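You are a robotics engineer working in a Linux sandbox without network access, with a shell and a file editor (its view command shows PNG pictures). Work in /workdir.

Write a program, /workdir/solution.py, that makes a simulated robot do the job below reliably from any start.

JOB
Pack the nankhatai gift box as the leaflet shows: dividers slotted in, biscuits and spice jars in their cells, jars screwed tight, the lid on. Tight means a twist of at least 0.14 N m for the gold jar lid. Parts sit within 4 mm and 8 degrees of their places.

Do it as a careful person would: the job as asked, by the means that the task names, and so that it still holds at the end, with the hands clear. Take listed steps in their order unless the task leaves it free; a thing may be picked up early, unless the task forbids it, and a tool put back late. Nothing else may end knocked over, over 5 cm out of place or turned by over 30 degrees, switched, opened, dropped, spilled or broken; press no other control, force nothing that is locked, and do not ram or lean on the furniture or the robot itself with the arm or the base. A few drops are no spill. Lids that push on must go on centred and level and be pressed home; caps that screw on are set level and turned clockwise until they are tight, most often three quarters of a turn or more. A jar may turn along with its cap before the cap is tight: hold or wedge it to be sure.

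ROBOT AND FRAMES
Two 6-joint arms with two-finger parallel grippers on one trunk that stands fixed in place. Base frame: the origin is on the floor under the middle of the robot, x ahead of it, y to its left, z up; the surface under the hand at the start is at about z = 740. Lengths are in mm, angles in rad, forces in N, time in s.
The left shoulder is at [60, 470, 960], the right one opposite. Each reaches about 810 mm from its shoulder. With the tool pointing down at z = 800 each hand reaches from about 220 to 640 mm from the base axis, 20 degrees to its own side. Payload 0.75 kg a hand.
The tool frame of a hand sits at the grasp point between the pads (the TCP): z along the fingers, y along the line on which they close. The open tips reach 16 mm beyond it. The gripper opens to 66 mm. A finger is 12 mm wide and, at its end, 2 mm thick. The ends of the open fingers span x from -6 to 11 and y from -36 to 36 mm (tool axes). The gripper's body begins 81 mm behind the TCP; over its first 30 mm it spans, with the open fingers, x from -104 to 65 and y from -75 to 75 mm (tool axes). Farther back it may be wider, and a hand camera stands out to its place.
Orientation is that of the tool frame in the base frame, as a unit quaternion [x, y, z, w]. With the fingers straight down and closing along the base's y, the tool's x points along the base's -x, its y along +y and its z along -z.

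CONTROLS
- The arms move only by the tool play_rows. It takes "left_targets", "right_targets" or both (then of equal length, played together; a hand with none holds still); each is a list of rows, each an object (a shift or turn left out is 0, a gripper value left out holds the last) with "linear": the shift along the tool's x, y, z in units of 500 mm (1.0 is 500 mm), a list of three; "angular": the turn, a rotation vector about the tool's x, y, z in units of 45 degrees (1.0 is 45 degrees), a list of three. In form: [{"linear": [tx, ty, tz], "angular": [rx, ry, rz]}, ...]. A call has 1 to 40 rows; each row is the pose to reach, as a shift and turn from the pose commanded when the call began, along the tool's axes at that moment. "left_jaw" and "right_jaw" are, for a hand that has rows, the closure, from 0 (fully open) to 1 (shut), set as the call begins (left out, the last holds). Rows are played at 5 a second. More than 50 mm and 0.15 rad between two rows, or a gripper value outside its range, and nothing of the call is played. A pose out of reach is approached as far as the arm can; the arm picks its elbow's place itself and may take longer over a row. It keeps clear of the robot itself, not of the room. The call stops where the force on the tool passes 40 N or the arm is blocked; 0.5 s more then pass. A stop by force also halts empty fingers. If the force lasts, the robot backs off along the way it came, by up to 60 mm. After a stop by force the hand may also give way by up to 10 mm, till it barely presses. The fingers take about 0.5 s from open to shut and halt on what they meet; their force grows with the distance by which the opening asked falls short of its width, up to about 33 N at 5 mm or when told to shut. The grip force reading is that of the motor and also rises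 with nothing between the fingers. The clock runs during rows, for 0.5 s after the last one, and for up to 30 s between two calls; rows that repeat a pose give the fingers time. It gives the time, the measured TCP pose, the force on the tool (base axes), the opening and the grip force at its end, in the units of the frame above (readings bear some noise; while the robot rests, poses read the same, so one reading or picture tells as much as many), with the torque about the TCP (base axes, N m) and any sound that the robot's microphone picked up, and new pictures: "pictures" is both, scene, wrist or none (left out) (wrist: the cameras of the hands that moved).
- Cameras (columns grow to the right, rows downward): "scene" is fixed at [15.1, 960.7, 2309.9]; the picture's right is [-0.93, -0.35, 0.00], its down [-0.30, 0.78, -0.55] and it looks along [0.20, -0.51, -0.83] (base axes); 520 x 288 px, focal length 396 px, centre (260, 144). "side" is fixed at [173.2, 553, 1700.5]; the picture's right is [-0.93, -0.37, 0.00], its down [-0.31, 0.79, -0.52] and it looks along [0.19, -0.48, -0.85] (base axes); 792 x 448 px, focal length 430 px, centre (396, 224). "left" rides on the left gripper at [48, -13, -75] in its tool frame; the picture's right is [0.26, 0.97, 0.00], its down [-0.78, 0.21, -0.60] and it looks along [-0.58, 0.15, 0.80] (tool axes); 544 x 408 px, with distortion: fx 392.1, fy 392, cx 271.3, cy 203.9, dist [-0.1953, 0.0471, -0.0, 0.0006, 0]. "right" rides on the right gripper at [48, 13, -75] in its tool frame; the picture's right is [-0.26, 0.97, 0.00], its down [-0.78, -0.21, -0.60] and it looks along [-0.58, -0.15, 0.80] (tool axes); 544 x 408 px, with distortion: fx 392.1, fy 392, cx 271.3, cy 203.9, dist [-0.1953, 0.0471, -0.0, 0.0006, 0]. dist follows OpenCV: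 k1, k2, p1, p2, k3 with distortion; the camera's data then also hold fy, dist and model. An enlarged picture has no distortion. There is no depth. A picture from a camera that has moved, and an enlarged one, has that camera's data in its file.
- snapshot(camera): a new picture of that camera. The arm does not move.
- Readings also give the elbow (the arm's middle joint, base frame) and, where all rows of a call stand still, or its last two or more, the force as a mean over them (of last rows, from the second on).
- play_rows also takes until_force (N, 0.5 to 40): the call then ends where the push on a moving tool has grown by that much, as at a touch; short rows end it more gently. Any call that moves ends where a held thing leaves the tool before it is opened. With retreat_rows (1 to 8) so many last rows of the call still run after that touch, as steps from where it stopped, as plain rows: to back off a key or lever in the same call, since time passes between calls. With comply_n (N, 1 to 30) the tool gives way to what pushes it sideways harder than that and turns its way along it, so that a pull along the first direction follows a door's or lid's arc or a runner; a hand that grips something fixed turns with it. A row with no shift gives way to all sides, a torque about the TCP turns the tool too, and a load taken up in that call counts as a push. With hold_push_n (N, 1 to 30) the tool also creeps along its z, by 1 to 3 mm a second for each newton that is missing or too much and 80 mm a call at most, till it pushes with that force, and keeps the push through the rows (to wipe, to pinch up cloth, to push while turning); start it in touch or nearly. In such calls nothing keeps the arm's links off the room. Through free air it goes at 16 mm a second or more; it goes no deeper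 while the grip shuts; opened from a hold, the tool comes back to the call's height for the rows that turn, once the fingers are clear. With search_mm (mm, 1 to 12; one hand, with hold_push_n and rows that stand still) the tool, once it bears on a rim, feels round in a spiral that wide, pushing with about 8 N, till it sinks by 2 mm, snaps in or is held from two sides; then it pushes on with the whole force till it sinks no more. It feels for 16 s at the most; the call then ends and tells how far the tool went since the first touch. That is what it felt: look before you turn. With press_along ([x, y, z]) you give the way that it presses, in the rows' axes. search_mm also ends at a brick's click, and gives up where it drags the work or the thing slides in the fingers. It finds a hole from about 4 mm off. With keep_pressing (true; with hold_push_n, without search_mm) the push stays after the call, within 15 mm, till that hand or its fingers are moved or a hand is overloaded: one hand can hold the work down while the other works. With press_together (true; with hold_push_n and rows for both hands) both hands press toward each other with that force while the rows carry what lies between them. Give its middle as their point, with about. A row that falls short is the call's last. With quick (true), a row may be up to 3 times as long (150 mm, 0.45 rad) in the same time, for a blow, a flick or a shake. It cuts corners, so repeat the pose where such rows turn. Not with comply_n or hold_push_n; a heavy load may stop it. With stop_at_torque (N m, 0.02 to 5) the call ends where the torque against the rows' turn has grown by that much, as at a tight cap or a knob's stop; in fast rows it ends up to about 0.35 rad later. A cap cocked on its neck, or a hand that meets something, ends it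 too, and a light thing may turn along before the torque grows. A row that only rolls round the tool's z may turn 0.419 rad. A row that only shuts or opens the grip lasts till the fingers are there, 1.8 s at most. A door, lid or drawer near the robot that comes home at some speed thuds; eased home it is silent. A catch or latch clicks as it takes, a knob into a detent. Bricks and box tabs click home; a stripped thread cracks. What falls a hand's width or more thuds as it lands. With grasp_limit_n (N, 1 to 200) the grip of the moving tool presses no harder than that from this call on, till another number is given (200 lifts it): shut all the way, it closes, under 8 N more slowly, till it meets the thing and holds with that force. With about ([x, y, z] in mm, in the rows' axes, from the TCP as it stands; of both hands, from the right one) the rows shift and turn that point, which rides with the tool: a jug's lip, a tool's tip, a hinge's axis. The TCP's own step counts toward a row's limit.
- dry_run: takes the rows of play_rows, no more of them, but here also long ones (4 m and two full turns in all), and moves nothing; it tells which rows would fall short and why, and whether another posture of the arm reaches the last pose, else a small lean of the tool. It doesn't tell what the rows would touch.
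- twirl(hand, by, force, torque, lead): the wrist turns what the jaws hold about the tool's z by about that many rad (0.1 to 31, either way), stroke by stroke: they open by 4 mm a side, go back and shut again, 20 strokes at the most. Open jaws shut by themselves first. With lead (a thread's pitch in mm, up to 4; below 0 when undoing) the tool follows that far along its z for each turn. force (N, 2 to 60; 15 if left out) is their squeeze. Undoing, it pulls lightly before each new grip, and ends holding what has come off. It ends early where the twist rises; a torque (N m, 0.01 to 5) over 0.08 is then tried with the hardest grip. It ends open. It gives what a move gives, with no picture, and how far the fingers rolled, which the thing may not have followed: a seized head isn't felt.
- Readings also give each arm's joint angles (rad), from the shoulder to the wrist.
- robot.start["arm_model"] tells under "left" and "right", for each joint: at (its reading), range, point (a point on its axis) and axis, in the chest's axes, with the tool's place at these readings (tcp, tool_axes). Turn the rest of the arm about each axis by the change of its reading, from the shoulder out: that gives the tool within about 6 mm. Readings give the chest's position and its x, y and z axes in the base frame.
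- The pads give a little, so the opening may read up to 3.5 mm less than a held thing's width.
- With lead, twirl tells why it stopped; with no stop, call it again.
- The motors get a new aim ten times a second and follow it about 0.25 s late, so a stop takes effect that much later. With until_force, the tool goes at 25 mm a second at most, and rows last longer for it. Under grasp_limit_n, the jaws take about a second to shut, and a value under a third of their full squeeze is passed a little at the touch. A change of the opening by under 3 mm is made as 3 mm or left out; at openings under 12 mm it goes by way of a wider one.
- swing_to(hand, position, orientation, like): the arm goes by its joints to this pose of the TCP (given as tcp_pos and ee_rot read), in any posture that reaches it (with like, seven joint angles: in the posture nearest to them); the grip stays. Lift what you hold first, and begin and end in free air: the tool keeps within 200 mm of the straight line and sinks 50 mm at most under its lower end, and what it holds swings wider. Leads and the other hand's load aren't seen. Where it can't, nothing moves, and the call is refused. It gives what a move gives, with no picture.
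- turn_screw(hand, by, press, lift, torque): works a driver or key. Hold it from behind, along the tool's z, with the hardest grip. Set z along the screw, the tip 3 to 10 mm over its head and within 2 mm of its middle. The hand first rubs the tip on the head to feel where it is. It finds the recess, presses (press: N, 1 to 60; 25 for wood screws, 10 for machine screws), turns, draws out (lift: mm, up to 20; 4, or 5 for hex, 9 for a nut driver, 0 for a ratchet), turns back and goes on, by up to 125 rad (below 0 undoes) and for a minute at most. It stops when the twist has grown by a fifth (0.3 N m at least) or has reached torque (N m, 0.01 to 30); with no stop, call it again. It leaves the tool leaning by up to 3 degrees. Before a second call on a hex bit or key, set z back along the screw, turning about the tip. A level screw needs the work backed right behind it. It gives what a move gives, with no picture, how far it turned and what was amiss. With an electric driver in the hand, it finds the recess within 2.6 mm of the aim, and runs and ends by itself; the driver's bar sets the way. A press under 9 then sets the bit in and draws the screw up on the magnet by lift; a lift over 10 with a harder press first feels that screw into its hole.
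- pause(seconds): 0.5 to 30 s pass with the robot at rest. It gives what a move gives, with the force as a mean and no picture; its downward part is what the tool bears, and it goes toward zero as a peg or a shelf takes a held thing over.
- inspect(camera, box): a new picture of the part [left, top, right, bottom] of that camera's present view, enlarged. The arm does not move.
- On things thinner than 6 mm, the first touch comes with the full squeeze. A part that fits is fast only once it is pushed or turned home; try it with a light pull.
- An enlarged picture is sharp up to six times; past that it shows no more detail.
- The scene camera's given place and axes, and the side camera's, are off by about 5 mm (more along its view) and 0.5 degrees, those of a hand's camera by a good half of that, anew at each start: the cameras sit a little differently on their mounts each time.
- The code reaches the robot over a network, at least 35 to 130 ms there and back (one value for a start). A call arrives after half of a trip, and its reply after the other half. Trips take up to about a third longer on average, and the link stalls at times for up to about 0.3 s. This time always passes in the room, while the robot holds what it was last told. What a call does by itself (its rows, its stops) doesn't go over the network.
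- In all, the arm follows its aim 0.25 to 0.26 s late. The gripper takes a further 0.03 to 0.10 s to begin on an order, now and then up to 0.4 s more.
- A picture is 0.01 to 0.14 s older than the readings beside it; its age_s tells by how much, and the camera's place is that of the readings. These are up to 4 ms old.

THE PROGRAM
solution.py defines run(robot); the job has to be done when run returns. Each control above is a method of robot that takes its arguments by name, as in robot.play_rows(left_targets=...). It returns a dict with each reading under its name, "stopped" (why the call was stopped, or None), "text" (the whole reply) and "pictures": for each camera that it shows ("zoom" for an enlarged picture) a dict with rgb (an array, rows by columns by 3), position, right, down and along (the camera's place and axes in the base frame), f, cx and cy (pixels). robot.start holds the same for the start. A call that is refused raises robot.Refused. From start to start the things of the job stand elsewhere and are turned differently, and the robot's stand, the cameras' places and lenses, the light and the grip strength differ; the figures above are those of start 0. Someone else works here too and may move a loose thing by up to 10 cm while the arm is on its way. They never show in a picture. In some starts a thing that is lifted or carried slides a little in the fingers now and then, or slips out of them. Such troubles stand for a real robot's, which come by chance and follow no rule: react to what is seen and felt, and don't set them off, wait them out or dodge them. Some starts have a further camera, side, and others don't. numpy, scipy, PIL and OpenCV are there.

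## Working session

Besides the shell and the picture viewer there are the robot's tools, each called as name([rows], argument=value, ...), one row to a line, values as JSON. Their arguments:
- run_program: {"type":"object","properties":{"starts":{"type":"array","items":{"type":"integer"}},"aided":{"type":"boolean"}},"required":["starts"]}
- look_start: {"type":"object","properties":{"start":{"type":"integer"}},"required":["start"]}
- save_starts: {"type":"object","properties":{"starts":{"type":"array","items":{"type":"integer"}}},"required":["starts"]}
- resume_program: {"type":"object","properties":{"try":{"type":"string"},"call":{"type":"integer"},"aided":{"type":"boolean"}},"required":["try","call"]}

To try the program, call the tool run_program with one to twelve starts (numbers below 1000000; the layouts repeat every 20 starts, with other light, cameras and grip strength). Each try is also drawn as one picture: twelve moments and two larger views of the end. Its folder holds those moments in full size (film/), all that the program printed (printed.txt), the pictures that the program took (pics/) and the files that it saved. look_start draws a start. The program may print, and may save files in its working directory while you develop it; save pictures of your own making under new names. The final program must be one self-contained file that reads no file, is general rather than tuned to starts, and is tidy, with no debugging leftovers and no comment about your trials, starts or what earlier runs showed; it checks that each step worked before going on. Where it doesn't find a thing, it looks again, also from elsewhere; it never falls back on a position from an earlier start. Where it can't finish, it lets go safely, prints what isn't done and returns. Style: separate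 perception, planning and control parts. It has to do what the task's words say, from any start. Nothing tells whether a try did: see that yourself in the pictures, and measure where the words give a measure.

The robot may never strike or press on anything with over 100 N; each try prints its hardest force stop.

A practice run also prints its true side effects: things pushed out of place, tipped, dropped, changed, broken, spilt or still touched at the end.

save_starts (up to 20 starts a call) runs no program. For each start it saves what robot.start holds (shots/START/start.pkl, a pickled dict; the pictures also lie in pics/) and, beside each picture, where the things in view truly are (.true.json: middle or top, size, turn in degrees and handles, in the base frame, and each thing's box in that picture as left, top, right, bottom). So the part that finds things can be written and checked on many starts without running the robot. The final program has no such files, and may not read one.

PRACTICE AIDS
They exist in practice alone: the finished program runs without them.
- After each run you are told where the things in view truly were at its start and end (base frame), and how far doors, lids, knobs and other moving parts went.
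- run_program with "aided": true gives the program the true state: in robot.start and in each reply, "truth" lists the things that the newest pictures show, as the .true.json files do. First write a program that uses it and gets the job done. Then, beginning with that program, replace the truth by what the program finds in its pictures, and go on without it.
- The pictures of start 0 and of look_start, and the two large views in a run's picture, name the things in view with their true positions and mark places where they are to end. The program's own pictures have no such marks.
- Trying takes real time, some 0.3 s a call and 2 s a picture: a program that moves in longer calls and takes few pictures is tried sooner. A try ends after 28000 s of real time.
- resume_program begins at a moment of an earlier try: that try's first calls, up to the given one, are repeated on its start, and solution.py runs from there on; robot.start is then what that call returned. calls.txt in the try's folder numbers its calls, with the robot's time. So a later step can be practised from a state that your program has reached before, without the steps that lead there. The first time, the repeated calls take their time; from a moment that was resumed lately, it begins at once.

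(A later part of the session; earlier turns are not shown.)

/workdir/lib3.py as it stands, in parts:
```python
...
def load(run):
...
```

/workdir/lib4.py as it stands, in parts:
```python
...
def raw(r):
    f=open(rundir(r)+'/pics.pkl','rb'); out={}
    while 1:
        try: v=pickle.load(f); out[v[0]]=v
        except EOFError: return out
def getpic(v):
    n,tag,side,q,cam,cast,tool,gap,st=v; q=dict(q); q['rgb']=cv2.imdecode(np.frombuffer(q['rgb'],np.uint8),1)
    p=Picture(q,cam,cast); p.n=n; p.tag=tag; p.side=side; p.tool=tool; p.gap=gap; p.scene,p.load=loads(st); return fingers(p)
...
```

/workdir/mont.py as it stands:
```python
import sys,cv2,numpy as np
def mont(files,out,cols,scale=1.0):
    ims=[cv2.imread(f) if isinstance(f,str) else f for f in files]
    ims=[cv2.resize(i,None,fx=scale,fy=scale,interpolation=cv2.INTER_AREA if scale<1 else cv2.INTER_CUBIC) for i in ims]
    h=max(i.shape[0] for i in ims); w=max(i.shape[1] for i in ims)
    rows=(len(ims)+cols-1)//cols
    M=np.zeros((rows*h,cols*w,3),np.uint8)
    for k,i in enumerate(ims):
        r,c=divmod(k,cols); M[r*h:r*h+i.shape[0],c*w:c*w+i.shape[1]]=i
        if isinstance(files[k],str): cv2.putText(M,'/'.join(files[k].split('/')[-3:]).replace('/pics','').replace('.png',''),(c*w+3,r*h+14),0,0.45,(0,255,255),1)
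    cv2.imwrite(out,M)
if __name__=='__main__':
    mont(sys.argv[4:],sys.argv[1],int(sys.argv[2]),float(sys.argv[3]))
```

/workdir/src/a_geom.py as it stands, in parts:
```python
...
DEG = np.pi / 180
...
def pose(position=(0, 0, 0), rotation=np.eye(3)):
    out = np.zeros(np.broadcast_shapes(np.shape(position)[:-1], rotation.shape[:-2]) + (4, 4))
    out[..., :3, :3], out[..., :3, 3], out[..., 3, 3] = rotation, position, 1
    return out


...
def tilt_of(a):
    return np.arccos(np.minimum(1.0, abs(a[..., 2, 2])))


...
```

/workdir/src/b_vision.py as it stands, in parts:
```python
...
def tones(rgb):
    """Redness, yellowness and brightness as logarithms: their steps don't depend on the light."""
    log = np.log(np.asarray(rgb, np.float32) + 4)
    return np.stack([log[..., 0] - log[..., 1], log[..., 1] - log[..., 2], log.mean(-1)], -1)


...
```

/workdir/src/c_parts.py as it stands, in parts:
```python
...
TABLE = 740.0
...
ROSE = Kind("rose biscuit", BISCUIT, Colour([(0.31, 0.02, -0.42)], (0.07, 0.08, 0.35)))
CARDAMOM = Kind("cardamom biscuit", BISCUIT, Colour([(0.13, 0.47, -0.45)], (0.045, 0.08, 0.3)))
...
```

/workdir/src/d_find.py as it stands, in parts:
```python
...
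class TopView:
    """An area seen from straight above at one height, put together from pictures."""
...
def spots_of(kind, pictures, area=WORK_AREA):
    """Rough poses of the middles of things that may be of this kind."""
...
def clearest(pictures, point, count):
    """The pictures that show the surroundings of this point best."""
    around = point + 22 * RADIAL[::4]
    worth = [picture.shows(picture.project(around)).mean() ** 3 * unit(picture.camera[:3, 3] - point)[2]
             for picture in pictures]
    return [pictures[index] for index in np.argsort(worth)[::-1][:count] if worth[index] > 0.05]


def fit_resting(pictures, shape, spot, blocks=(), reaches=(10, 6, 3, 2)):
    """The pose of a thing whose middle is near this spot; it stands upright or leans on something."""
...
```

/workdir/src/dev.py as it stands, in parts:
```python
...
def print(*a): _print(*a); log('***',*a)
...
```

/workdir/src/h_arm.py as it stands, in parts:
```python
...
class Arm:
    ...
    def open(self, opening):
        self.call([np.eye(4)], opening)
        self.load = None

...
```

```bash
cd /workdir; cat src/dev.py; cat b.sh; cat lib4.py; cat sub.py; cat show.py; ls; nproc; free -g
```

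```text
# ---- development aids
import pickle, time, os, sys, builtins, functools
np.set_printoptions(precision=1,suppress=True,linewidth=200)
def fmt(d): return '['+' '.join('%.1f'%v for v in np.r_[d[:3],d[3:]/DEG])+']'
class D: n=0; f=None; last=None; tag=[]; fits=[]; npic=0; t=0
_print=print
def log(*a): D.log.write(' '.join(str(x) for x in a)+'\n'); D.log.flush()
def print(*a): _print(*a); log('***',*a)
class Log:
    def __init__(s,robot): s._r=robot; s.start=robot.start; s.Refused=robot.Refused
    def __getattr__(s,n):
        def f(**kw):
            r=getattr(s._r,n)(**kw); D.n+=1; D.t=r.get('t',D.t)
            if 't' in r: D.last=r
            extra=[l for l in r['text'].split('\n') if not l.startswith(('left_','right_','t:','chest','pictures','truth','taken','left joints','right joints'))]
            if r['stopped'] or extra: log('   !!',D.n,r['stopped'],extra)
            return r
        return f
def _named():
    g={k:v for k,v in globals().items() if isinstance(v,(Kind,Shape,Grip,type)) and getattr(v,'__module__',None)==Kind.__module__}
    g.update({'STEP%d'%i:s for i,s in enumerate(STEPS)}); return g
def dumps(o):
    import io; names={id(v):k for k,v in _named().items()}; f=io.BytesIO()
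    p=type('P',(pickle.Pickler,),{'persistent_id':lambda s,o:'robot' if isinstance(o,Log) else names.get(id(o))})(f); p.dump(o); return f.getvalue()
def loads(b,robot=None):
    import io; g=_named(); g['robot']=robot
    return type('U',(pickle.Unpickler,),{'persistent_load':lambda s,p:g[p]})(io.BytesIO(b)).load()
def wrap(owner,name,after=None,before=None):
    raw=owner[name] if isinstance(owner,dict) else owner.__dict__[name]; static=isinstance(raw,staticmethod); fn=raw.__func__ if static else raw
    def w(*a,**k):
        D.tag.append(name)
        try:
            b=before(*a,**k) if before else None
            r=fn(*a,**k)
        finally: D.tag.pop()
        if after: after(r,b,*a,**k)
        return r
    if isinstance(owner,dict): owner[name]=w
    else: setattr(owner,name,staticmethod(w) if static else w)
G=globals()
def _pic(p,_,arm):
    D.npic+=1; q=dict(rgb=cv2.imencode('.jpg',p.rgb.astype(np.uint8),[1,97,cv2.IMWRITE_JPEG_SAMPLING_FACTOR,cv2.IMWRITE_JPEG_SAMPLING_FACTOR_444])[1].tobytes(),f=p.focal[0],fy=p.focal[1],cx=p.centre[0]+.5,cy=p.centre[1]+.5,dist=p.dist)
    pickle.dump((D.npic,'/'.join(D.tag),arm.side,q,p.camera,arm.cast.copy(),arm.tool,arm.gap,dumps((D.packer.scene,arm.load))),D.f); D.f.flush()
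def _fit(r,*a,**k): D.prev=getattr(D,"fit",None); D.fit=r
def fs(): return '%d/%d'%(D.fit.matched,D.fit.seen)
def install():
    Packer.PATIENCE=4
    wrap(Arm,'picture',_pic); wrap(G,'fit_outline',_fit)
    for n in ('look_closely','find_box','check_box','take','put','line_up','survey','follow_traces','recover','tighten'): wrap(Scout if n in Scout.__dict__ else Packer,n)
    wrap(Scout,'sight_box',lambda r,_,s,arm,c,v: log('  p%d sight'%D.npic,arm.side,fs(),r is not None,'cost %.0f'%c.cost))
    wrap(G,'search_box',lambda r,*a: log('  p%d search_box'%D.npic,r and ('%d/%d'%(r.matched,r.seen),r.pose[:3,3],round(yaw_of(r.pose)/DEG))))
    wrap(G,'fit_resting',lambda r,_,ps,shape,spot,*a: 'take_stock' in D.tag or log('  p%d resting %d/%d'%(D.npic,r.matched,r.seen),fmt(difference(r.pose@pose(shape.middle*EZ),spot)),'z %.1f'%r.pose[2,3]))
    wrap(Scene,'take_stock',lambda r,b,s,p: log('  p%d stock'%D.npic,[(t.kind.name[:6],*t.pose[:3,3].round().astype(int).tolist(),round(tilt_of(t.pose)/DEG)) for t in s.things if t not in b],'missing',[k.name for k in KINDS if s.missing(k)]),lambda s,p:list(s.things))
    wrap(Scene,'refit_box',lambda r,b,s,*a: log('  p%d box'%D.npic,fs(),fmt(difference(D.fit.pose,b)),'' if r is not None else 'BAD'),lambda s,*a:s.box)
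    def _refit(r,b,s,t,*a):
        if t.packed:
            at=inverse(s.box)@D.fit.pose; d=min((difference(at,p) for p in s.place_for(t.packed)@t.shape.alike),key=lambda d:norm(d[3:]))
            log('    p%d in box'%D.npic,t.kind.name,fs(),fmt(d),'' if r else 'BAD','' if s.is_in_place(t,t.packed) else 'OFF')
        else: log('  p%d refit'%D.npic,t.kind.name,fs(),fmt(difference(D.fit.pose,b)),'' if r else 'BAD')
    wrap(Scene,'refit',_refit,lambda s,t,*a:t.pose)
    wrap(G,'refit_hold',lambda r,_,p,tool,shape,hold: log('  p%d held'%D.npic,*['%d/%d %s'%(f.matched,f.seen,fmt(difference(inverse(tool)@f.pose,inverse(hold)))) for f in (D.prev,D.fit)],'BAD' if r is hold else ''))
    wrap(Arm,'move',lambda r,_,arm,T,*a,**k: set(D.tag)&{'lower','take','tighten','slide_box'} and log('     move c%d'%D.n,fmt(difference(arm.tool,T)),'e%.2f'%arm.joints[2],'tilt %.0f'%(tilt_of(T)/DEG),'gap',arm.gap))
    wrap(Arm,'press',lambda r,b,arm,f: log('     press',f,fmt(difference(arm.tool,b)),D.last[arm.side+'_ft_force']),lambda arm,f:arm.tool)
    wrap(Arm,'shut',lambda r,b,arm,g: log('     shut c%d'%D.n,arm.gap,fmt(difference(arm.tool,b))),lambda arm,g:arm.tool)
    wrap(Arm,'twist',lambda r,_,arm: D.fits.append('%.2f:%.0f/%.0f'%(arm.joints[5],(arm.joints[5]-arm.command[5])*1000,arm.torque[2]*100)))
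    def _stroke(r,*a): log('     stroke',r,' '.join(D.fits)); D.fits.clear()
    wrap(Packer,'stroke',_stroke)
    wrap(Packer,'lower',lambda r,_,arm,place: log('  lower',r,fmt(difference(arm.tool@inverse(arm.load.hold),place))))
    wrap(Packer,'slide_box',None,lambda s,arm,sl: log('SLIDE',arm.side,sl.path[0][:2,3],round(yaw_of(sl.path[0])/DEG),'->',sl.path[-1][:2,3],round(yaw_of(sl.path[-1])/DEG),len(sl.path)))
    def _do(s,step):
        pickle.dump((D.n,D.npic,dumps(s)),D.ck); D.ck.flush(); log('STEP',STEPS.index(step),step.name,'call',D.n,'t %.0f'%D.t,'real %.0f'%(time.time()-D.t0))
    wrap(Packer,'do',None,_do)
    wrap(Scout,'locate',None,lambda s,arm,t: log('  locate',arm.side,t.kind.name,t.pose[:3,3]))
    def _init(r,_,s,robot):
        D.packer=s
        if RESUME:
            f=open('/workdir/runs/%s/ck.pkl'%RESUME[0],'rb')
            while D.n!=RESUME[1]: D.n,D.npic,b=pickle.load(f)
            s.__dict__.update(loads(b,robot).__dict__); s.explore=lambda:None; del s.__dict__['explore']; Scout.explore=lambda s:None
    wrap(Scout,'__init__',_init)
RESUME=None
_run=run
def run(robot):
    D.f=open('pics.pkl','wb'); D.ck=open('ck.pkl','wb'); D.log=open('dev.txt','w'); D.t0=time.time(); install()
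    if RESUME:
        st=pickle.load(open('/workdir/shots/0/start.pkl','rb')); robot.start.setdefault('arm_model',st['arm_model']); robot.start['pictures']=st['pictures']
    _run(Log(robot)); log('END calls',D.n,'pics',D.npic,'t %.0f'%D.t,'real %.0f'%(time.time()-D.t0))
#!/bin/bash
# ./b.sh [run call]: development build;  ./b.sh final
cd /workdir
if [ "$1" = final ]; then ./build.sh a_geom b_vision c_parts d_find e_calib f_scene g_plan h_arm i_job; exit; fi
./build.sh a_geom b_vision c_parts d_find e_calib f_scene g_plan h_arm i_job dev
[ -n "$1" ] && sed -i "s/^RESUME=None/RESUME=('$1',$2)/" solution.py
exit 0
import pickle,cv2,numpy as np,glob,time,io,sys
exec(''.join(open(f'/workdir/src/{n}.py').read() for n in ('a_geom','b_vision','c_parts','d_find','e_calib','f_scene','g_plan','h_arm','i_job')))
from mont import mont
np.set_printoptions(precision=1,suppress=True,linewidth=200)
_l=open('/workdir/lib2.py').read(); exec(_l[_l.index('def ray'):_l.index('def log(')])
def fmt(d): return '['+' '.join('%.1f'%v for v in np.r_[d[:3],d[3:]/DEG])+']'
def loads(b):
    g=dict(globals()); g.update({'STEP%d'%i:s for i,s in enumerate(STEPS)}); g['robot']=None
    return type('U',(pickle.Unpickler,),{'persistent_load':lambda s,p:g[p]})(io.BytesIO(b)).load()
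def rundir(r): return glob.glob('/workdir/runs/%03d_*'%r)[0] if isinstance(r,int) else '/workdir/runs/'+r
def raw(r):
    f=open(rundir(r)+'/pics.pkl','rb'); out={}
    while 1:
        try: v=pickle.load(f); out[v[0]]=v
        except EOFError: return out
def getpic(v):
    n,tag,side,q,cam,cast,tool,gap,st=v; q=dict(q); q['rgb']=cv2.imdecode(np.frombuffer(q['rgb'],np.uint8),1)
    p=Picture(q,cam,cast); p.n=n; p.tag=tag; p.side=side; p.tool=tool; p.gap=gap; p.scene,p.load=loads(st); return fingers(p)
def overlay(p,k=1.5,things=True):
    sc=p.scene; im=draw(p,box_outline,sc.box if sc.box is not None else np.eye(4),k,col=(255,255,0))
    for t in sc.things if things else []:
        P=p.tool@inverse(p.load.hold) if p.load and p.load.thing is t else t.pose
        if (P[:3,3]-p.camera[:3,3])@p.camera[:3,2]>30: draw(p,t.shape.outline,P,k,im,(0,255,0))
    cv2.putText(im,str(p.n),(5,20),0,.7,(0,255,255),2); return im
def sheet(ims,cols,name='v/o.png'):
    h=max(i.shape[0] for i in ims); w=max(i.shape[1] for i in ims); rows=-(-len(ims)//cols); out=np.zeros((rows*h,cols*w,3),np.uint8)
    for i,m in enumerate(ims): out[i//cols*h:i//cols*h+m.shape[0],i%cols*w:i%cols*w+m.shape[1]]=m
    cv2.imwrite('/workdir/'+name,out)
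import os; os.chdir('/workdir')
def sub(f,a,b,n=1):
    f='src/'+[x for x in os.listdir('src') if x.startswith(f) and x.endswith('.py')][0]
    s=open(f).read(); assert s.count(a)>=1,(f,a); assert n==0 or s.count(a)==1,('many',f,a); open(f,'w').write(s.replace(a,b))
def between(f,a,b,new):
    f='src/'+[x for x in os.listdir('src') if x.startswith(f) and x.endswith('.py')][0]
    s=open(f).read(); i=s.index(a); j=s.index(b,i) if b else len(s); open(f,'w').write(s[:i]+new+s[j:])
from lib4 import *
r=sys.argv[1]; R=raw(int(r) if r.isdigit() else r); ns=[int(x) for x in sys.argv[2:]]
sheet([overlay(getpic(R[n]),1.5 if len(ns)<=4 else 1) for n in ns],2 if len(ns)<=4 else 3)
__pycache__
b.sh
build.sh
cases.pkl
crop.py
err.pkl
fit1.pkl
fit2.pkl
kin.py
kin_test.py
lib0.py
lib1.py
lib2.py
lib3.py
lib4.py
mont.py
pics
run.txt
runs
shots
show.py
show_truth.py
show_truth2.py
solution.py
src
start0
sub.py
t1.py
t10.py
t11.py
t12.py
t13.py
t14.py
t15.py
t2.py
t20.py
t21.py
t22.py
t23.py
t24.py
t25.py
t26.py
t27.py
t28.py
t29.py
t3.py
t30.py
t31.py
t32.py
t33.py
t34.py
t35.py
t36.py
t37.py
t38.py
t4.py
t40.py
t41.py
t42.py
t5.py
t6.py
t7.py
t8.py
t9.py
truth_all.pkl
v
views.py
vis0.py
2
               total        used        free      shared  buff/cache   available
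Mem:               3           0           3           0           0           3
Swap:              0           0           0
```

```bash
cd /workdir; grep -v sight runs/029_start45/dev.txt | cut -c1-200 | head -150
```

```text
  p1 search_box ('278/284', array([477.9,  63.7, 731.9]), -164)
  p41 box 251/272 [0.2 -0.5 0.3 -0.0 0.1 -0.1] 
  p41 stock [('box li', 535, -203, 749, 0), ('long d', 533, 347, 748, 0), ('long d', 493, 347, 747, 0), ('short ', 613, 345, 749, 0), ('short ', 573, 346, 747, 0), ('saffro', 423, 348, 750, 0), ('pist
STEP 1 long divider in its place call 86 t 129 real 195
  locate left long divider [492.8 347.5 747.4]
  p42 resting 102/106 [-0.0 -0.5 0.8 0.0 0.0 -0.3] z 748.2
  p43 refit long divider 40/40 [-0.6 0.0 0.4 0.0 0.1 0.0] 
     move c92 [0.9 0.5 2.1 -0.0 -0.3 -0.4] e1.67 tilt 0 gap 19.7
     move c93 [-0.7 1.4 -1.4 0.1 0.4 -0.0] e1.67 tilt 0 gap 19.7
     shut c94 1.6 [-0.0 -0.0 -0.1 0.2 -0.1 0.2]
     move c95 [0.4 -0.7 -1.2 0.1 -0.1 0.2] e1.66 tilt 1 gap 1.6
  p44 held 17/21 [0.0 -0.2 -0.0 0.0 0.0 0.0] 16/20 [-0.0 -0.2 -0.2 0.0 0.6 -0.1] 
  p44 box 96/96 [0.4 0.6 0.1 -0.0 0.0 0.1] 
     move c98 [1.2 1.8 -1.7 -0.2 -0.1 -0.0] e0.94 tilt 0 gap 1.6
     move c99 [-0.2 1.9 -2.1 0.5 0.1 0.2] e0.94 tilt 0 gap 1.6
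     move c100 [-0.4 -1.0 -0.3 -0.2 0.0 0.0] e0.94 tilt 0 gap 1.6
     move c101 [1.1 -2.6 9.1 -0.5 -0.5 0.1] e0.94 tilt 0 gap 1.6
  lower False [1.3 -2.8 20.1 -0.5 -0.5 0.1]
*** The long divider has caught on something.
  p45 held 17/21 [0.0 -0.0 -0.0 -0.0 0.0 -0.0] 16/20 [-0.0 -0.1 -0.4 -0.1 0.2 -0.1] 
  p45 box 91/92 [-0.2 -0.2 0.1 -0.0 0.1 0.0] 
     move c106 [0.9 -0.6 3.2 0.1 -0.2 0.0] e0.93 tilt 0 gap 1.6
     move c107 [-1.1 -0.3 -1.0 -0.3 0.1 -0.1] e0.95 tilt 0 gap 1.6
     move c108 [0.0 1.2 -1.0 0.3 -0.1 0.3] e0.94 tilt 0 gap 1.6
     move c109 [0.8 -0.2 1.1 0.1 0.1 -0.1] e0.93 tilt 0 gap 1.6
     move c110 [0.7 -0.2 0.3 0.1 -0.0 -0.1] e0.94 tilt 0 gap 1.6
     press 5 [-0.1 -0.3 -1.0 -0.1 0.1 -0.0] [-6.5, 6.7, 11.2]
  lower True [0.6 -0.5 -0.8 -0.0 0.1 -0.1]
  p46 box 307/328 [0.0 -0.4 0.5 0.2 0.0 -0.1] 
    p46 in box long divider 75/75 [-0.4 0.3 -0.4 -0.2 -0.2 -0.1]  
STEP 0 long divider in its place call 116 t 197 real 280
SLIDE left [497.5  74.5] -164 -> [420.  80.] -160 9
  p47 box 294/320 [0.1 -0.4 0.2 0.2 0.1 0.0] 
     move c120 [0.4 0.7 1.6 -0.1 -0.0 0.1] e1.02 tilt 0 gap 19.9
     shut c121 7.6 [-0.3 -0.1 -0.2 0.3 -0.1 -0.2]
     move c125 [-1.4 1.3 -3.7 0.7 0.3 0.1] e1.30 tilt 1 gap 17.6
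  p48 box 315/384 [0.4 -0.3 -0.0 0.2 0.0 -0.5] 
  locate left long divider [532.9 346.5 747.7]
  p49 resting 105/111 [-1.9 -0.8 0.8 0.0 0.0 -0.0] z 748.5
  p50 refit long divider 43/49 [-0.7 0.0 0.4 -0.0 0.1 0.0] 
     move c132 [0.1 1.0 -0.6 0.1 0.3 0.1] e1.47 tilt 0 gap 20.0
     move c133 [2.1 0.6 1.7 -0.0 -0.3 -0.0] e1.47 tilt 0 gap 20.0
     shut c134 1.3 [-0.5 -0.2 -0.3 0.0 0.2 0.0]
   !! 135 stopped in row 5 (left hand): the held thing left the tool; the commanded pose is now the measured one ['stopped in row 5 (left hand): the held thing left the tool; the commanded pose is now
*** Trouble: the left arm stopped: stopped in row 5 (left hand): the held thing left the tool; the commanded pose is now the measured one.
  p51 box 309/384 [-0.0 0.3 -0.3 0.2 0.0 -0.0] 
  p52 stock [('long d', 532, 344, 746, 0)] missing []
STEP 0 long divider in its place call 144 t 244 real 337
  locate left long divider [532.  343.9 746.1]
  p53 resting 106/111 [-0.4 2.7 2.5 0.0 0.0 -0.1] z 748.6
  p54 refit long divider 42/51 [-0.4 0.0 0.3 -0.0 0.2 0.1] 
     move c149 [-0.2 0.3 0.4 -0.2 -0.1 -0.0] e1.47 tilt 0 gap 20.4
     move c150 [2.0 -0.3 0.2 -0.1 0.1 0.0] e1.46 tilt 0 gap 20.4
     shut c151 1.6 [0.6 -0.3 -0.4 0.0 -0.0 0.0]
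     move c152 [-0.5 0.6 -3.2 0.2 0.4 0.2] e1.45 tilt 0 gap 1.6
  p55 held 16/21 [-0.0 -0.3 0.0 -0.0 -0.0 -0.0] 16/21 [-0.0 -0.2 0.4 0.0 0.3 -0.0] 
  p55 box 130/138 [0.1 -0.4 -0.1 0.2 0.0 0.0] 
     move c155 [1.1 1.2 -1.2 -0.1 0.1 0.1] e0.98 tilt 0 gap 1.6
     move c156 [0.6 1.5 -1.2 0.1 0.0 0.3] e0.98 tilt 0 gap 1.6
     move c157 [0.0 0.5 -0.7 0.1 0.0 -0.1] e0.98 tilt 0 gap 1.6
     move c158 [0.2 -1.9 2.6 -0.3 -0.3 -0.1] e0.98 tilt 0 gap 1.6
     move c159 [-1.2 -0.8 0.4 -0.1 -0.1 -0.2] e0.99 tilt 0 gap 1.6
     press 5 [0.8 -0.2 -0.5 -0.2 -0.1 0.1] [-0.7, 0.5, 12.5]
  lower True [-0.4 -1.2 -0.1 -0.3 -0.2 -0.1]
  p56 box 368/486 [-0.0 -0.3 0.1 0.2 0.0 -0.1] 
    p56 in box long divider 85/93 [0.2 -0.1 0.2 -0.4 0.2 0.0]  
STEP 2 short divider in its place call 165 t 284 real 382
  locate left short divider [573.2 345.7 747.4]
  p57 resting 98/102 [1.4 -0.8 1.4 0.0 0.0 -0.0] z 748.8
  p58 refit short divider 40/45 [-0.7 0.0 0.3 0.0 0.1 -0.0] 
     move c170 [-0.2 -0.5 -0.5 -0.0 -0.1 -0.1] e1.22 tilt 0 gap 20.4
     move c171 [1.8 0.3 0.9 -0.1 -0.4 0.1] e1.22 tilt 0 gap 20.4
     shut c172 1.6 [0.3 -0.1 -0.1 0.1 -0.1 0.2]
     move c173 [-0.2 0.9 -2.8 0.1 0.5 0.5] e1.20 tilt 0 gap 1.6
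  p59 held 13/21 [-0.0 -0.3 0.0 0.0 0.0 -0.0] 13/21 [-0.0 -0.3 0.3 0.0 0.9 -0.0] 
  p59 box 173/213 [-0.1 -0.4 -0.0 0.2 -0.1 0.0] 
     move c176 [-0.2 0.6 -2.0 0.1 0.2 -0.1] e1.26 tilt 0 gap 1.6
     move c177 [-0.0 0.1 1.3 0.3 0.1 0.2] e1.25 tilt 0 gap 1.6
     move c178 [0.1 -0.5 2.1 0.2 0.1 0.3] e1.25 tilt 0 gap 1.6
     press 5 [-0.2 0.5 -1.7 0.2 0.0 -0.0] [0.0, 0.0, 10.0]
  lower True [-0.1 0.2 0.4 0.4 0.1 0.3]
  p60 box 414/558 [0.4 -0.1 -0.3 0.2 -0.0 -0.0] 
    p60 in box short divider 66/66 [-1.1 0.1 2.4 -0.6 3.9 0.2]  
STEP 3 short divider in its place call 184 t 316 real 422
  locate left short divider [612.8 344.6 748.7]
  p61 resting 98/102 [3.1 -0.4 0.0 0.0 0.0 -0.0] z 748.8
  p62 refit short divider 29/39 [-0.4 0.0 0.2 0.0 0.1 0.0] 
     move c189 [0.2 0.5 -0.2 0.4 -0.2 0.1] e0.98 tilt 6 gap 19.8
     move c190 [-1.3 -1.2 -1.8 -0.0 0.5 -0.1] e0.98 tilt 6 gap 19.8
     shut c191 1.6 [0.5 0.1 -0.1 -0.1 -0.2 -0.0]
     move c192 [0.9 0.3 -0.9 -0.2 0.1 0.0] e0.96 tilt 6 gap 1.6
  p63 held 25/29 [-0.0 -0.2 -0.0 0.0 0.0 -0.0] 23/29 [0.0 -0.2 0.1 -0.0 0.8 -0.1] 
  p63 box 237/285 [-0.4 -0.2 0.2 0.1 -0.1 -0.1] 
     move c195 [0.8 2.5 -0.0 -0.4 0.0 0.2] e1.44 tilt 6 gap 1.6
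     move c196 [-0.2 1.4 -1.9 0.4 0.3 0.3] e1.43 tilt 6 gap 1.6
     move c197 [-1.2 0.2 -1.4 0.5 0.2 -0.1] e1.43 tilt 6 gap 1.6
     move c198 [2.1 -2.2 5.3 -0.8 -0.3 -0.2] e1.43 tilt 6 gap 1.6
     move c199 [1.9 -1.4 1.9 -0.3 -0.3 -0.3] e1.43 tilt 6 gap 1.6
     press 5 [-0.4 0.3 -1.6 0.2 -0.1 -0.2] [-1.4, 0.4, 7.7]
  lower True [1.4 -1.2 0.5 -0.1 -0.4 -0.4]
  p64 box 456/662 [2.3 -1.3 -0.1 0.1 -0.1 -0.3] 
    p64 in box short divider 70/72 [-4.8 2.8 1.8 0.3 15.0 -0.2]  OFF
  p65 box 388/504 [-0.8 -0.2 -0.2 0.2 -0.1 -0.1] 
    p65 in box short divider 71/71 [-9.8 2.8 2.6 0.2 28.5 -0.1]  OFF
  p66 box 397/529 [0.6 -0.1 0.0 0.2 -0.1 -0.0] 
    p66 in box short divider 71/71 [-13.4 2.8 3.3 0.2 37.4 -0.2]  OFF
*** The short divider isn't in its place.
STEP 3 short divider in its place call 209 t 359 real 479
  locate left short divider [469.4  88.6 749.6]
  p67 resting 81/87 [-6.5 0.7 0.2 -0.0 0.1 0.1] z 746.9
  p68 refit short divider 26/36 [0.1 0.0 0.3 0.1 -0.1 0.1] 
     move c214 [-0.0 -0.5 1.6 -0.0 -0.0 -0.1] e1.06 tilt 0 gap 13.5
     move c215 [-0.3 -0.0 0.6 -0.0 -0.2 0.1] e1.07 tilt 0 gap 13.5
     shut c216 1.6 [0.3 0.6 -1.0 0.0 -0.2 0.1]
     move c217 [-1.2 2.1 -5.6 0.4 0.6 -0.0] e1.07 tilt 0 gap 1.6
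  p69 held 15/21 [-0.0 -0.4 0.1 -0.0 -0.0 -0.1] 17/22 [-0.0 -0.4 0.1 -0.0 0.6 -0.1] 
  p69 box 215/244 [-1.9 1.8 -0.1 0.1 0.1 0.3] 
     move c220 [-0.5 0.0 -1.8 0.2 0.3 0.2] e1.07 tilt 0 gap 1.6
     move c221 [1.0 -0.7 2.9 -0.1 -0.0 -0.1] e1.07 tilt 0 gap 1.6
     move c222 [1.2 -1.4 2.0 -0.5 -0.3 -0.2] e1.08 tilt 0 gap 1.6
     press 5 [-0.4 0.5 -1.2 0.0 -0.2 -0.1] [-1.8, 1.9, 9.4]
  lower True [1.0 -1.2 0.8 -0.5 -0.4 -0.3]
  p70 box 445/660 [1.2 -1.0 -0.1 0.1 0.0 -0.2] 
    p70 in box short divider 70/72 [-5.4 1.5 1.5 0.6 14.9 -0.3]  OFF
  p71 box 409/509 [0.2 -0.4 0.1 0.0 -0.0 0.0] 
    p71 in box short divider 72/72 [-10.5 1.5 2.4 0.4 28.9 -0.3]  OFF
  p72 box 390/521 [0.0 -0.0 0.3 0.0 -0.1 -0.1] 
    p72 in box short divider 71/71 [-14.0 1.6 3.0 0.5 36.9 -0.4]  OFF
*** The short divider isn't in its place.
STEP 3 short divider in its place call 232 t 395 real 529
  locate left short divider [469.   90.4 749.3]
  p73 resting 82/85 [-5.9 -0.4 0.2 -0.0 0.1 0.2] z 746.7
  p74 refit short divider 22/33 [-0.1 -0.0 0.3 -0.0 0.1 0.1] 
     move c237 [1.2 -1.2 1.4 -0.4 -0.0 -0.1] e1.06 tilt 0 gap 14.4
     move c238 [0.3 1.3 -0.9 0.2 0.2 -0.0] e1.06 tilt 0 gap 14.4
     shut c239 1.6 [-0.2 -0.1 -0.3 0.0 -0.2 -0.0]
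     move c240 [-0.7 -0.7 -4.2 0.5 0.2 -0.1] e1.05 tilt 0 gap 1.6
  p75 held 19/21 [-0.0 -0.3 0.0 -0.0 0.0 -0.0] 20/22 [-0.0 -0.3 0.3 0.0 0.5 -0.1] 
  p75 box 216/243 [-0.5 0.4 0.1 0.1 -0.0 -0.1] 
     move c243 [-0.4 2.1 -2.4 0.3 0.1 0.0] e1.07 tilt 0 gap 1.6
     move c244 [0.4 -1.5 1.9 -0.2 0.2 0.2] e1.05 tilt 0 gap 1.6
     move c245 [0.2 -0.3 -0.2 0.1 -0.1 0.0] e1.06 tilt 0 gap 1.6
     move c246 [-1.4 1.1 -0.7 0.2 0.0 -0.1] e1.08 tilt 0 gap 1.6
     move c247 [-0.7 0.5 0.6 0.2 -0.1 -0.1] e1.07 tilt 0 gap 1.6
     press 5 [0.5 -0.2 -0.1 -0.1 -0.2 -0.0] [-2.5, 1.6, 13.4]
  lower True [-0.1 0.2 0.5 0.0 -0.2 -0.2]
  p76 box 435/660 [-0.1 0.5 -0.2 0.1 0.1 -0.1] 
    p76 in box short divider 71/72 [-5.5 -0.2 1.5 0.0 15.3 -0.2]  OFF
  p77 box 404/489 [-0.2 0.2 0.1 0.1 0.1 0.1] 
    p77 in box short divider 72/72 [-10.6 -0.2 2.4 -0.1 28.9 -0.2]  OFF
```

View /workdir/start0/pics/000_side.png

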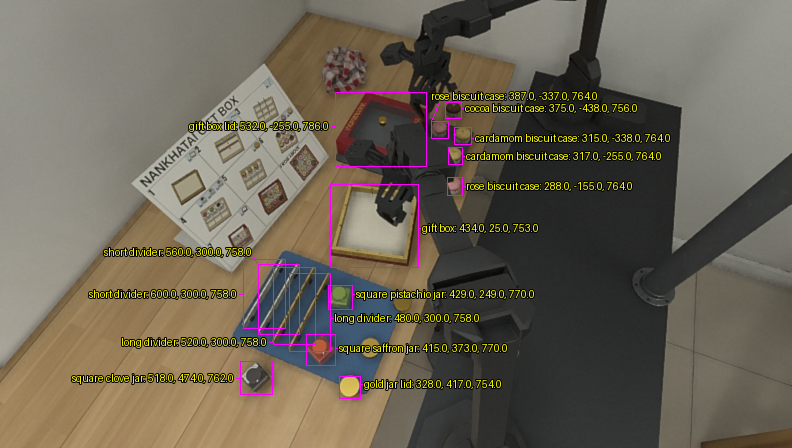

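```bash
cd /workdir; grep -h -A1 "shut c" runs/02[89]_*/dev.txt | grep -v "^--" | cut -c1-110 | paste - - | awk '{print}' | grep -v " 7\.[0-9] \[" | cut -c1-200 | awk '{print $3}' | sort | uniq -c; grep -h -B6 "left the tool; the commanded pose is now the measured one \[" runs/029_*/dev.txt | cut -c1-420; ls runs/029_start45; sed -n 130,138p runs/029_start45/calls.txt | cut -c1-300; grep -h -B3 -A1 "shut c.* 1\.[0-4] " runs/0*/dev.txt | cut -c1-120
```

```text
      5 1.3
      8 1.4
      3 1.5
     12 1.6
     11 1.7
      4 1.8
  locate left short divider [438.5  63.8 753.4]
  p87 resting 85/91 [-4.2 3.6 0.7 0.0 -0.0 0.0] z 751.6
  p88 refit short divider 28/42 [1.5 -0.0 0.3 0.0 0.1 0.1] 
     move c257 [-1.2 -0.4 -0.4 0.0 0.3 -0.1] e1.08 tilt 0 gap 13.9
     move c258 [0.2 -0.4 0.5 0.1 0.0 -0.2] e1.08 tilt 0 gap 13.9
     shut c259 1.3 [0.8 -0.4 -0.2 -0.2 -0.2 0.2]
   !! 260 stopped in row 5 (left hand): the held thing left the tool; the commanded pose is now the measured one ['stopped in row 5 (left hand): the held thing left the tool; the commanded pose is now the measured one']
--
  locate left long divider [532.9 346.5 747.7]
  p49 resting 105/111 [-1.9 -0.8 0.8 0.0 0.0 -0.0] z 748.5
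  p50 refit long divider 43/49 [-0.7 0.0 0.4 -0.0 0.1 0.0] 
     move c132 [0.1 1.0 -0.6 0.1 0.3 0.1] e1.47 tilt 0 gap 20.0
     move c133 [2.1 0.6 1.7 -0.0 -0.3 -0.0] e1.47 tilt 0 gap 20.0
     shut c134 1.3 [-0.5 -0.2 -0.3 0.0 0.2 0.0]
   !! 135 stopped in row 5 (left hand): the held thing left the tool; the commanded pose is now the measured one ['stopped in row 5 (left hand): the held thing left the tool; the commanded pose is now the measured one']
calls.txt
ck.pkl
dev.txt
film
film.png
pics
pics.pkl
printed.txt
solution.py
130 227.2 s play_rows
131 227.2 s snapshot
132 228.4 s play_rows
133 229.7 s play_rows
134 230.7 s play_rows
135 232.5 s play_rows
136 233.4 s play_rows
137 234.2 s play_rows
138 236.8 s play_rows
   !! 232 None ["left joints allow a turn about the tool's z of: [1.92, -4.189]"]
     move c232 [-0.3 0.2 -0.1 0.1 -0.3 -0.0] e1.14 tilt 0 gap 19.7
   !! 233 None ["left joints allow a turn about the tool's z of: [1.92, -4.189]"]
     shut c233 1.3 [-0.1 0.1 -0.8 -0.0 0.0 -0.0]
   !! 234 None ["left joints allow a turn about the tool's z of: [1.92, -4.189]"]
--
  p67 refit long divider 34/34 [-0.1 -2.1 -0.1 0.4 -0.0 -0.2] 
     move c154 [0.7 0.1 0.6 -0.2 -0.1 -0.0] e0.87 tilt 6 gap 13.5
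     move c155 [-0.5 0.0 1.8 -0.0 -0.1 0.1] e0.88 tilt 6 gap 13.5
     shut c156 1.3 [0.2 0.3 -0.2 0.1 -0.1 0.0]
     move c157 [-2.1 2.1 -6.1 0.8 0.6 0.1] e0.87 tilt 6 gap 1.3
--
  p77 refit short divider 73/73 [0.2 0.0 0.8 -0.1 0.1 0.1] 
     move c206 [1.3 -1.4 -0.2 -0.0 -0.4 -0.2] e1.24 tilt 0 gap 20.0
     move c207 [1.2 0.3 1.3 -0.3 -0.3 0.3] e1.25 tilt 0 gap 20.0
     shut c208 1.3 [-0.4 -0.1 -0.2 -0.1 0.2 -0.2]
     move c209 [-1.9 1.1 -4.9 0.4 0.8 -0.1] e1.23 tilt 0 gap 1.3
--
  p88 refit short divider 28/42 [1.5 -0.0 0.3 0.0 0.1 0.1] 
     move c257 [-1.2 -0.4 -0.4 0.0 0.3 -0.1] e1.08 tilt 0 gap 13.9
     move c258 [0.2 -0.4 0.5 0.1 0.0 -0.2] e1.08 tilt 0 gap 13.9
     shut c259 1.3 [0.8 -0.4 -0.2 -0.2 -0.2 0.2]
   !! 260 stopped in row 5 (left hand): the held thing left the tool; the commanded pose is now the measured one ['stopp
--
  p52 refit long divider 114/116 [-0.5 0.0 1.5 -0.1 0.4 0.0] 
     move c147 [1.3 -0.9 0.3 -0.1 -0.3 0.0] e1.33 tilt 0 gap 19.9
     move c148 [1.3 -1.0 1.8 -0.2 -0.2 -0.1] e1.34 tilt 0 gap 19.9
     shut c149 1.4 [-0.4 -0.2 -0.7 -0.0 0.2 0.0]
     move c150 [-2.3 1.4 -5.5 0.2 0.9 0.1] e1.33 tilt 0 gap 1.4
--
  p56 refit short divider 96/99 [0.3 0.0 1.4 -0.2 0.2 0.1] 
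     move c168 [1.1 -0.2 -1.3 -0.1 -0.1 0.0] e1.05 tilt 0 gap 20.2
     move c169 [2.1 -0.6 4.2 -0.2 -0.4 -0.6] e1.05 tilt 0 gap 20.2
     shut c170 1.4 [-1.0 -0.2 -1.1 -0.1 0.2 0.1]
     move c171 [-0.5 1.5 -6.9 0.3 0.8 0.2] e1.03 tilt 0 gap 1.4
--
  p77 refit short divider 24/25 [0.1 3.4 -0.2 -2.1 0.0 -0.2] 
     move c248 [0.1 -0.5 -0.8 -0.0 0.0 -0.5] e1.13 tilt 2 gap 13.9
     move c249 [0.1 -0.1 0.4 0.1 -0.1 -0.1] e1.14 tilt 2 gap 13.9
     shut c250 1.4 [-0.2 0.1 -0.1 0.0 0.0 0.3]
     move c251 [0.3 0.5 -2.5 -0.4 0.3 0.6] e1.11 tilt 2 gap 1.4
--
  p50 refit long divider 43/49 [-0.7 0.0 0.4 -0.0 0.1 0.0] 
     move c132 [0.1 1.0 -0.6 0.1 0.3 0.1] e1.47 tilt 0 gap 20.0
     move c133 [2.1 0.6 1.7 -0.0 -0.3 -0.0] e1.47 tilt 0 gap 20.0
     shut c134 1.3 [-0.5 -0.2 -0.3 0.0 0.2 0.0]
   !! 135 stopped in row 5 (left hand): the held thing left the tool; the commanded pose is now the measured one ['stopp
--
  p50 refit long divider 66/67 [-1.3 -0.0 0.9 -0.1 0.3 -0.0] 
     move c131 [0.1 -1.2 -0.8 -0.0 -0.2 -0.0] e1.51 tilt 0 gap 20.5
     move c132 [1.0 -0.5 1.1 -0.2 -0.3 -0.1] e1.51 tilt 0 gap 20.5
     shut c133 1.4 [-0.4 0.1 -0.4 -0.1 0.1 -0.3]
     move c134 [-0.8 2.0 -2.5 0.1 0.7 0.1] e1.50 tilt 0 gap 1.4
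--
  p55 refit short divider 49/49 [-0.2 -0.0 0.6 -0.0 0.1 -0.1] 
     move c158 [1.4 -0.8 1.0 -0.3 -0.4 -0.0] e1.30 tilt 0 gap 19.8
     move c159 [-1.8 0.2 -0.5 0.0 0.3 -0.0] e1.31 tilt 0 gap 19.8
     shut c160 1.7 [-0.6 1.0 -0.7 0.2 0.1 -0.1]
     move c161 [-1.2 1.4 -4.3 0.3 0.7 -0.0] e1.30 tilt 1 gap 1.7
--
  p59 refit short divider 68/68 [-0.4 -0.0 0.8 -0.1 0.1 0.1] 
     move c179 [1.6 -0.7 0.1 -0.1 -0.4 -0.5] e1.06 tilt 0 gap 20.2
     move c180 [0.3 0.5 1.8 -0.2 0.1 0.2] e1.06 tilt 0 gap 20.2
     shut c181 1.4 [0.1 0.1 -0.3 0.0 -0.2 0.0]
     move c182 [-0.9 1.0 -6.9 0.2 0.4 -0.0] e1.06 tilt 0 gap 1.4
--
  p66 refit short divider 27/35 [-0.3 -2.0 0.1 0.4 -0.0 -0.0] 
     move c210 [0.8 0.0 -0.4 0.0 -0.3 0.3] e1.00 tilt 0 gap 13.8
     move c211 [-1.1 -0.6 -0.1 -0.0 0.3 0.4] e1.01 tilt 0 gap 13.8
     shut c212 1.4 [0.3 -0.4 -0.0 -0.1 -0.1 -0.5]
     move c213 [-1.1 0.7 -4.9 0.4 0.3 -0.5] e1.00 tilt 0 gap 1.4
--
  p72 refit short divider 20/32 [-0.5 -3.5 -0.3 1.2 -0.2 0.1] 
     move c233 [0.6 0.4 0.5 -0.2 0.2 0.2] e0.94 tilt 1 gap 13.9
     move c234 [0.2 0.7 -0.7 0.3 -0.4 -0.0] e0.96 tilt 1 gap 13.9
     shut c235 1.4 [0.2 -0.1 -0.1 -0.0 0.0 -0.0]
     move c236 [-1.1 0.0 -3.8 0.3 0.3 -0.1] e0.94 tilt 2 gap 1.4
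--
  p82 refit short divider 26/32 [-0.1 -0.4 -0.1 0.1 -0.0 0.1] 
     move c287 [2.4 -0.1 0.7 0.0 -0.2 0.2] e0.99 tilt 1 gap 13.5
     move c288 [-0.8 -0.0 1.6 0.2 -0.1 0.2] e1.01 tilt 1 gap 13.5
     shut c289 1.4 [-0.4 0.5 -0.9 -0.0 0.0 -0.1]
     move c290 [-1.6 1.6 -6.2 0.4 0.3 -0.2] e1.01 tilt 1 gap 1.4
```

```bash
cd /workdir; grep stock runs/029_start42/dev.txt | cut -c1-900; python3 - <<'E'
import pickle
T=pickle.load(open('/workdir/truth_all.pkl','rb'))
print(type(T), list(T.keys())[:3] if isinstance(T,dict) else len(T))
t=T[2]
for k in (t.items() if isinstance(t,dict) else t): print(str(k)[:170])
E
grep -n -B12 "not to be found" runs/029_start43/dev.txt | cut -c1-160
```

```text
  p41 stock [('box li', 535, -252, 749, 0), ('long d', 480, 301, 749, 0), ('long d', 521, 302, 749, 0), ('short ', 600, 302, 750, 0), ('short ', 560, 302, 749, 0), ('saffro', 309, 452, 742, 0), ('pistac', 434, 213, 750, 0), ('clove ', 414, 290, 748, 0), ('jar li', 309, 290, 749, 0), ('jar li', 484, 455, 740, 0), ('jar li', 331, 220, 749, 0), ('cocoa ', 394, -170, 751, 11), ('cocoa ', 345, -361, 749, 0), ('rose b', 284, -145, 747, 15)] missing ['rose biscuit', 'cardamom biscuit']
  p59 stock [] missing ['rose biscuit', 'cardamom biscuit']
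  p90 stock [('short ', 654, -74, 745, 0)] missing ['rose biscuit', 'cardamom biscuit']
  p91 stock [] missing ['rose biscuit', 'cardamom biscuit']
  p92 stock [] missing ['rose biscuit', 'cardamom biscuit']
  p96 stock [] missing ['short divider', 'rose biscuit', 'cardamom biscuit']
  p97 stock [] missing ['short divider', 'rose biscuit', 'cardamom biscuit']
  p98 stock [('short ', 744, -156, 746, 0)] missing ['rose biscuit', 'cardamom biscuit']
<class 'dict'> [0, 1, 2]
{'name': 'gift box', 'centre': [524.0, 40.0, 753.0], 'size': [212.0, 197.0, 27.0], 'yaw': 177.0, 'tilt': 0, 'foot_top_z': [740.0, 767.0], 'box': [97, 118, 267, 283]}
{'name': 'long divider', 'centre': [480.0, 300.0, 758.0], 'size': [192.0, 3.0, 21.0], 'yaw': -90.0, 'tilt': 0, 'foot_top_z': [748.0, 769.0], 'box': [305, 197, 393, 222]}
{'name': 'long divider', 'centre': [520.0, 300.0, 758.0], 'size': [192.0, 3.0, 21.0], 'yaw': -90.0, 'tilt': 0, 'foot_top_z': [748.0, 769.0], 'box': [297, 222, 398, 249]}
{'name': 'short divider', 'centre': [560.0, 300.0, 758.0], 'size': [177.0, 3.0, 21.0], 'yaw': -90.0, 'tilt': 180, 'foot_top_z': [748.0, 769.0], 'box': [295, 245, 402, 272
{'name': 'short divider', 'centre': [600.0, 300.0, 758.0], 'size': [177.0, 3.0, 21.0], 'yaw': -90.0, 'tilt': 180, 'foot_top_z': [748.0, 769.0], 'box': [289, 265, 406, 294
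{'name': 'square saffron jar', 'centre': [310.0, 452.0, 762.0], 'size': [46.0, 46.0, 44.0], 'yaw': -90.0, 'tilt': 0, 'foot_top_z': [740.0, 784.0], 'box': [508, 93, 560, 1
{'name': 'square pistachio jar', 'centre': [433.0, 212.0, 770.0], 'size': [46.0, 46.0, 44.0], 'yaw': 151.0, 'tilt': 0, 'foot_top_z': [748.0, 792.0], 'box': [295, 146, 350
{'name': 'square clove jar', 'centre': [413.0, 289.0, 770.0], 'size': [46.0, 46.0, 44.0], 'yaw': 18.0, 'tilt': 0, 'foot_top_z': [748.0, 792.0], 'box': [367, 147, 394, 195
{'name': 'cardamom biscuit case', 'centre': [388.0, -284.0, 764.0], 'size': [49.0, 49.0, 33.0], 'yaw': 73.0, 'tilt': 0, 'foot_top_z': [748.0, 781.0]}
{'name': 'rose biscuit case', 'centre': [277.0, -144.0, 762.0], 'size': [49.0, 49.0, 33.0], 'yaw': 40.0, 'tilt': 18, 'foot_top_z': [736.0, 788.0], 'box': [-5, -8, 35, 11]
{'name': 'cocoa biscuit case', 'centre': [342.0, -363.0, 764.0], 'size': [49.0, 49.0, 33.0], 'yaw': 77.0, 'tilt': 0, 'foot_top_z': [748.0, 781.0]}
{'name': 'cocoa biscuit case', 'centre': [387.0, -173.0, 764.0], 'size': [49.0, 49.0, 33.0], 'yaw': -90.0, 'tilt': 0, 'foot_top_z': [748.0, 781.0], 'box': [-13, 60, 20, 9
{'name': 'rose biscuit case', 'centre': [445.0, -425.0, 756.0], 'size': [49.0, 49.0, 33.0], 'yaw': 7.0, 'tilt': 0, 'foot_top_z': [740.0, 773.0]}
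{'name': 'cardamom biscuit case', 'centre': [295.0, -272.0, 764.0], 'size': [49.0, 49.0, 33.0], 'yaw': -123.0, 'tilt': 0, 'foot_top_z': [748.0, 781.0]}
{'name': 'gift box lid', 'centre': [532.0, -255.0, 786.0], 'size': [211.0, 196.0, 76.0], 'yaw': -90.0, 'tilt': 0, 'foot_top_z': [748.0, 824.0]}
{'name': 'gold jar lid', 'centre': [485.0, 453.0, 746.0], 'size': [42.0, 42.0, 12.0], 'yaw': -129.0, 'tilt': 0, 'foot_top_z': [740.0, 752.0]}
138-     move c213 [-0.4 0.4 -0.5 -0.1 -0.2 0.3] e0.82 tilt 7 gap 14.3
139-     move c214 [0.2 0.7 -1.8 0.4 0.1 -0.1] e0.82 tilt 7 gap 14.3
140-     shut c215 1.5 [-0.3 0.1 -0.8 -0.0 0.1 0.1]
141-     move c216 [-0.4 0.5 -6.6 0.0 0.2 -0.1] e0.81 tilt 7 gap 1.5
142-  p67 held 17/20 [-0.0 -0.0 -0.1 0.1 0.0 0.2] 17/21 [-0.1 -0.3 -0.9 0.4 1.9 -0.0] 
143-  p67 box 36/303 [3.5 3.1 0.1 0.0 0.0 1.8] BAD
144-  p68 box 24/323 [8.0 7.8 -0.0 -0.0 0.0 2.6] BAD
145-  p69 search_box None
146-  p70 box 16/355 [-10.2 -5.8 -0.3 -0.0 -0.0 -4.8] BAD
147-  p71 search_box None
148-  p72 box 14/345 [6.3 2.7 -0.1 -0.0 0.0 -0.3] BAD
149-  p73 search_box None
150:*** Trouble: the box is not to be found.
```

```bash
cd /workdir; cat > t43.py <<'E'
from lib4 import *
R=raw('029_start42')
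ps=[getpic(v) for n,v in R.items() if 'survey' in v[1]]
print([p.n for p in ps])
v=TopView(ps[:18],TABLE+30)
im=np.exp(np.stack([v.tones[...,2]+(2*v.tones[...,0]+v.tones[...,1])/3,v.tones[...,2]+(v.tones[...,1]-v.tones[...,0])/3,v.tones[...,2]-(v.tones[...,0]+2*v.tones[...,1])/3],-1))
im=np.clip(im*200,0,255).astype(np.uint8)[::-1,::-1,::-1]
cv2.imwrite('v/o.png',cv2.resize(im,None,fx=2,fy=2))
sc=ps[0].scene
for k in (ROSE,CARDAMOM):
    for s in spots_of(k,ps[:18]):
        f=fit_resting(clearest(ps[:18],s[:3,3],4),k.shape,s,[])
        print(k.name,s[:3,3],f.matched,f.seen,f.pose[:3,3],tilt_of(f.pose)/DEG)
E
python3 t43.py
```

```text
[23, 24, 25, 26, 27, 28, 29, 30, 31, 32, 33, 34, 35, 36, 37, 38, 39, 40, 42, 43, 44, 45, 46, 47, 48, 49, 50, 51, 52, 53, 54, 55, 56, 57, 58, 59]
rose biscuit [ 280. -148.  770.] 123 204 [ 283.4 -145.4  747.3] 15.020727232029854
cardamom biscuit [446. 130. 770.] 74 289 [447.7 109.8 738.2] 70.11112369994024
cardamom biscuit [616. 118. 770.] 69 293 [607.1 113.1 735. ] 53.89693618549965
cardamom biscuit [328. -74. 770.] 5 255 [326.  -81.1 746.8] 15.81667318099951
```

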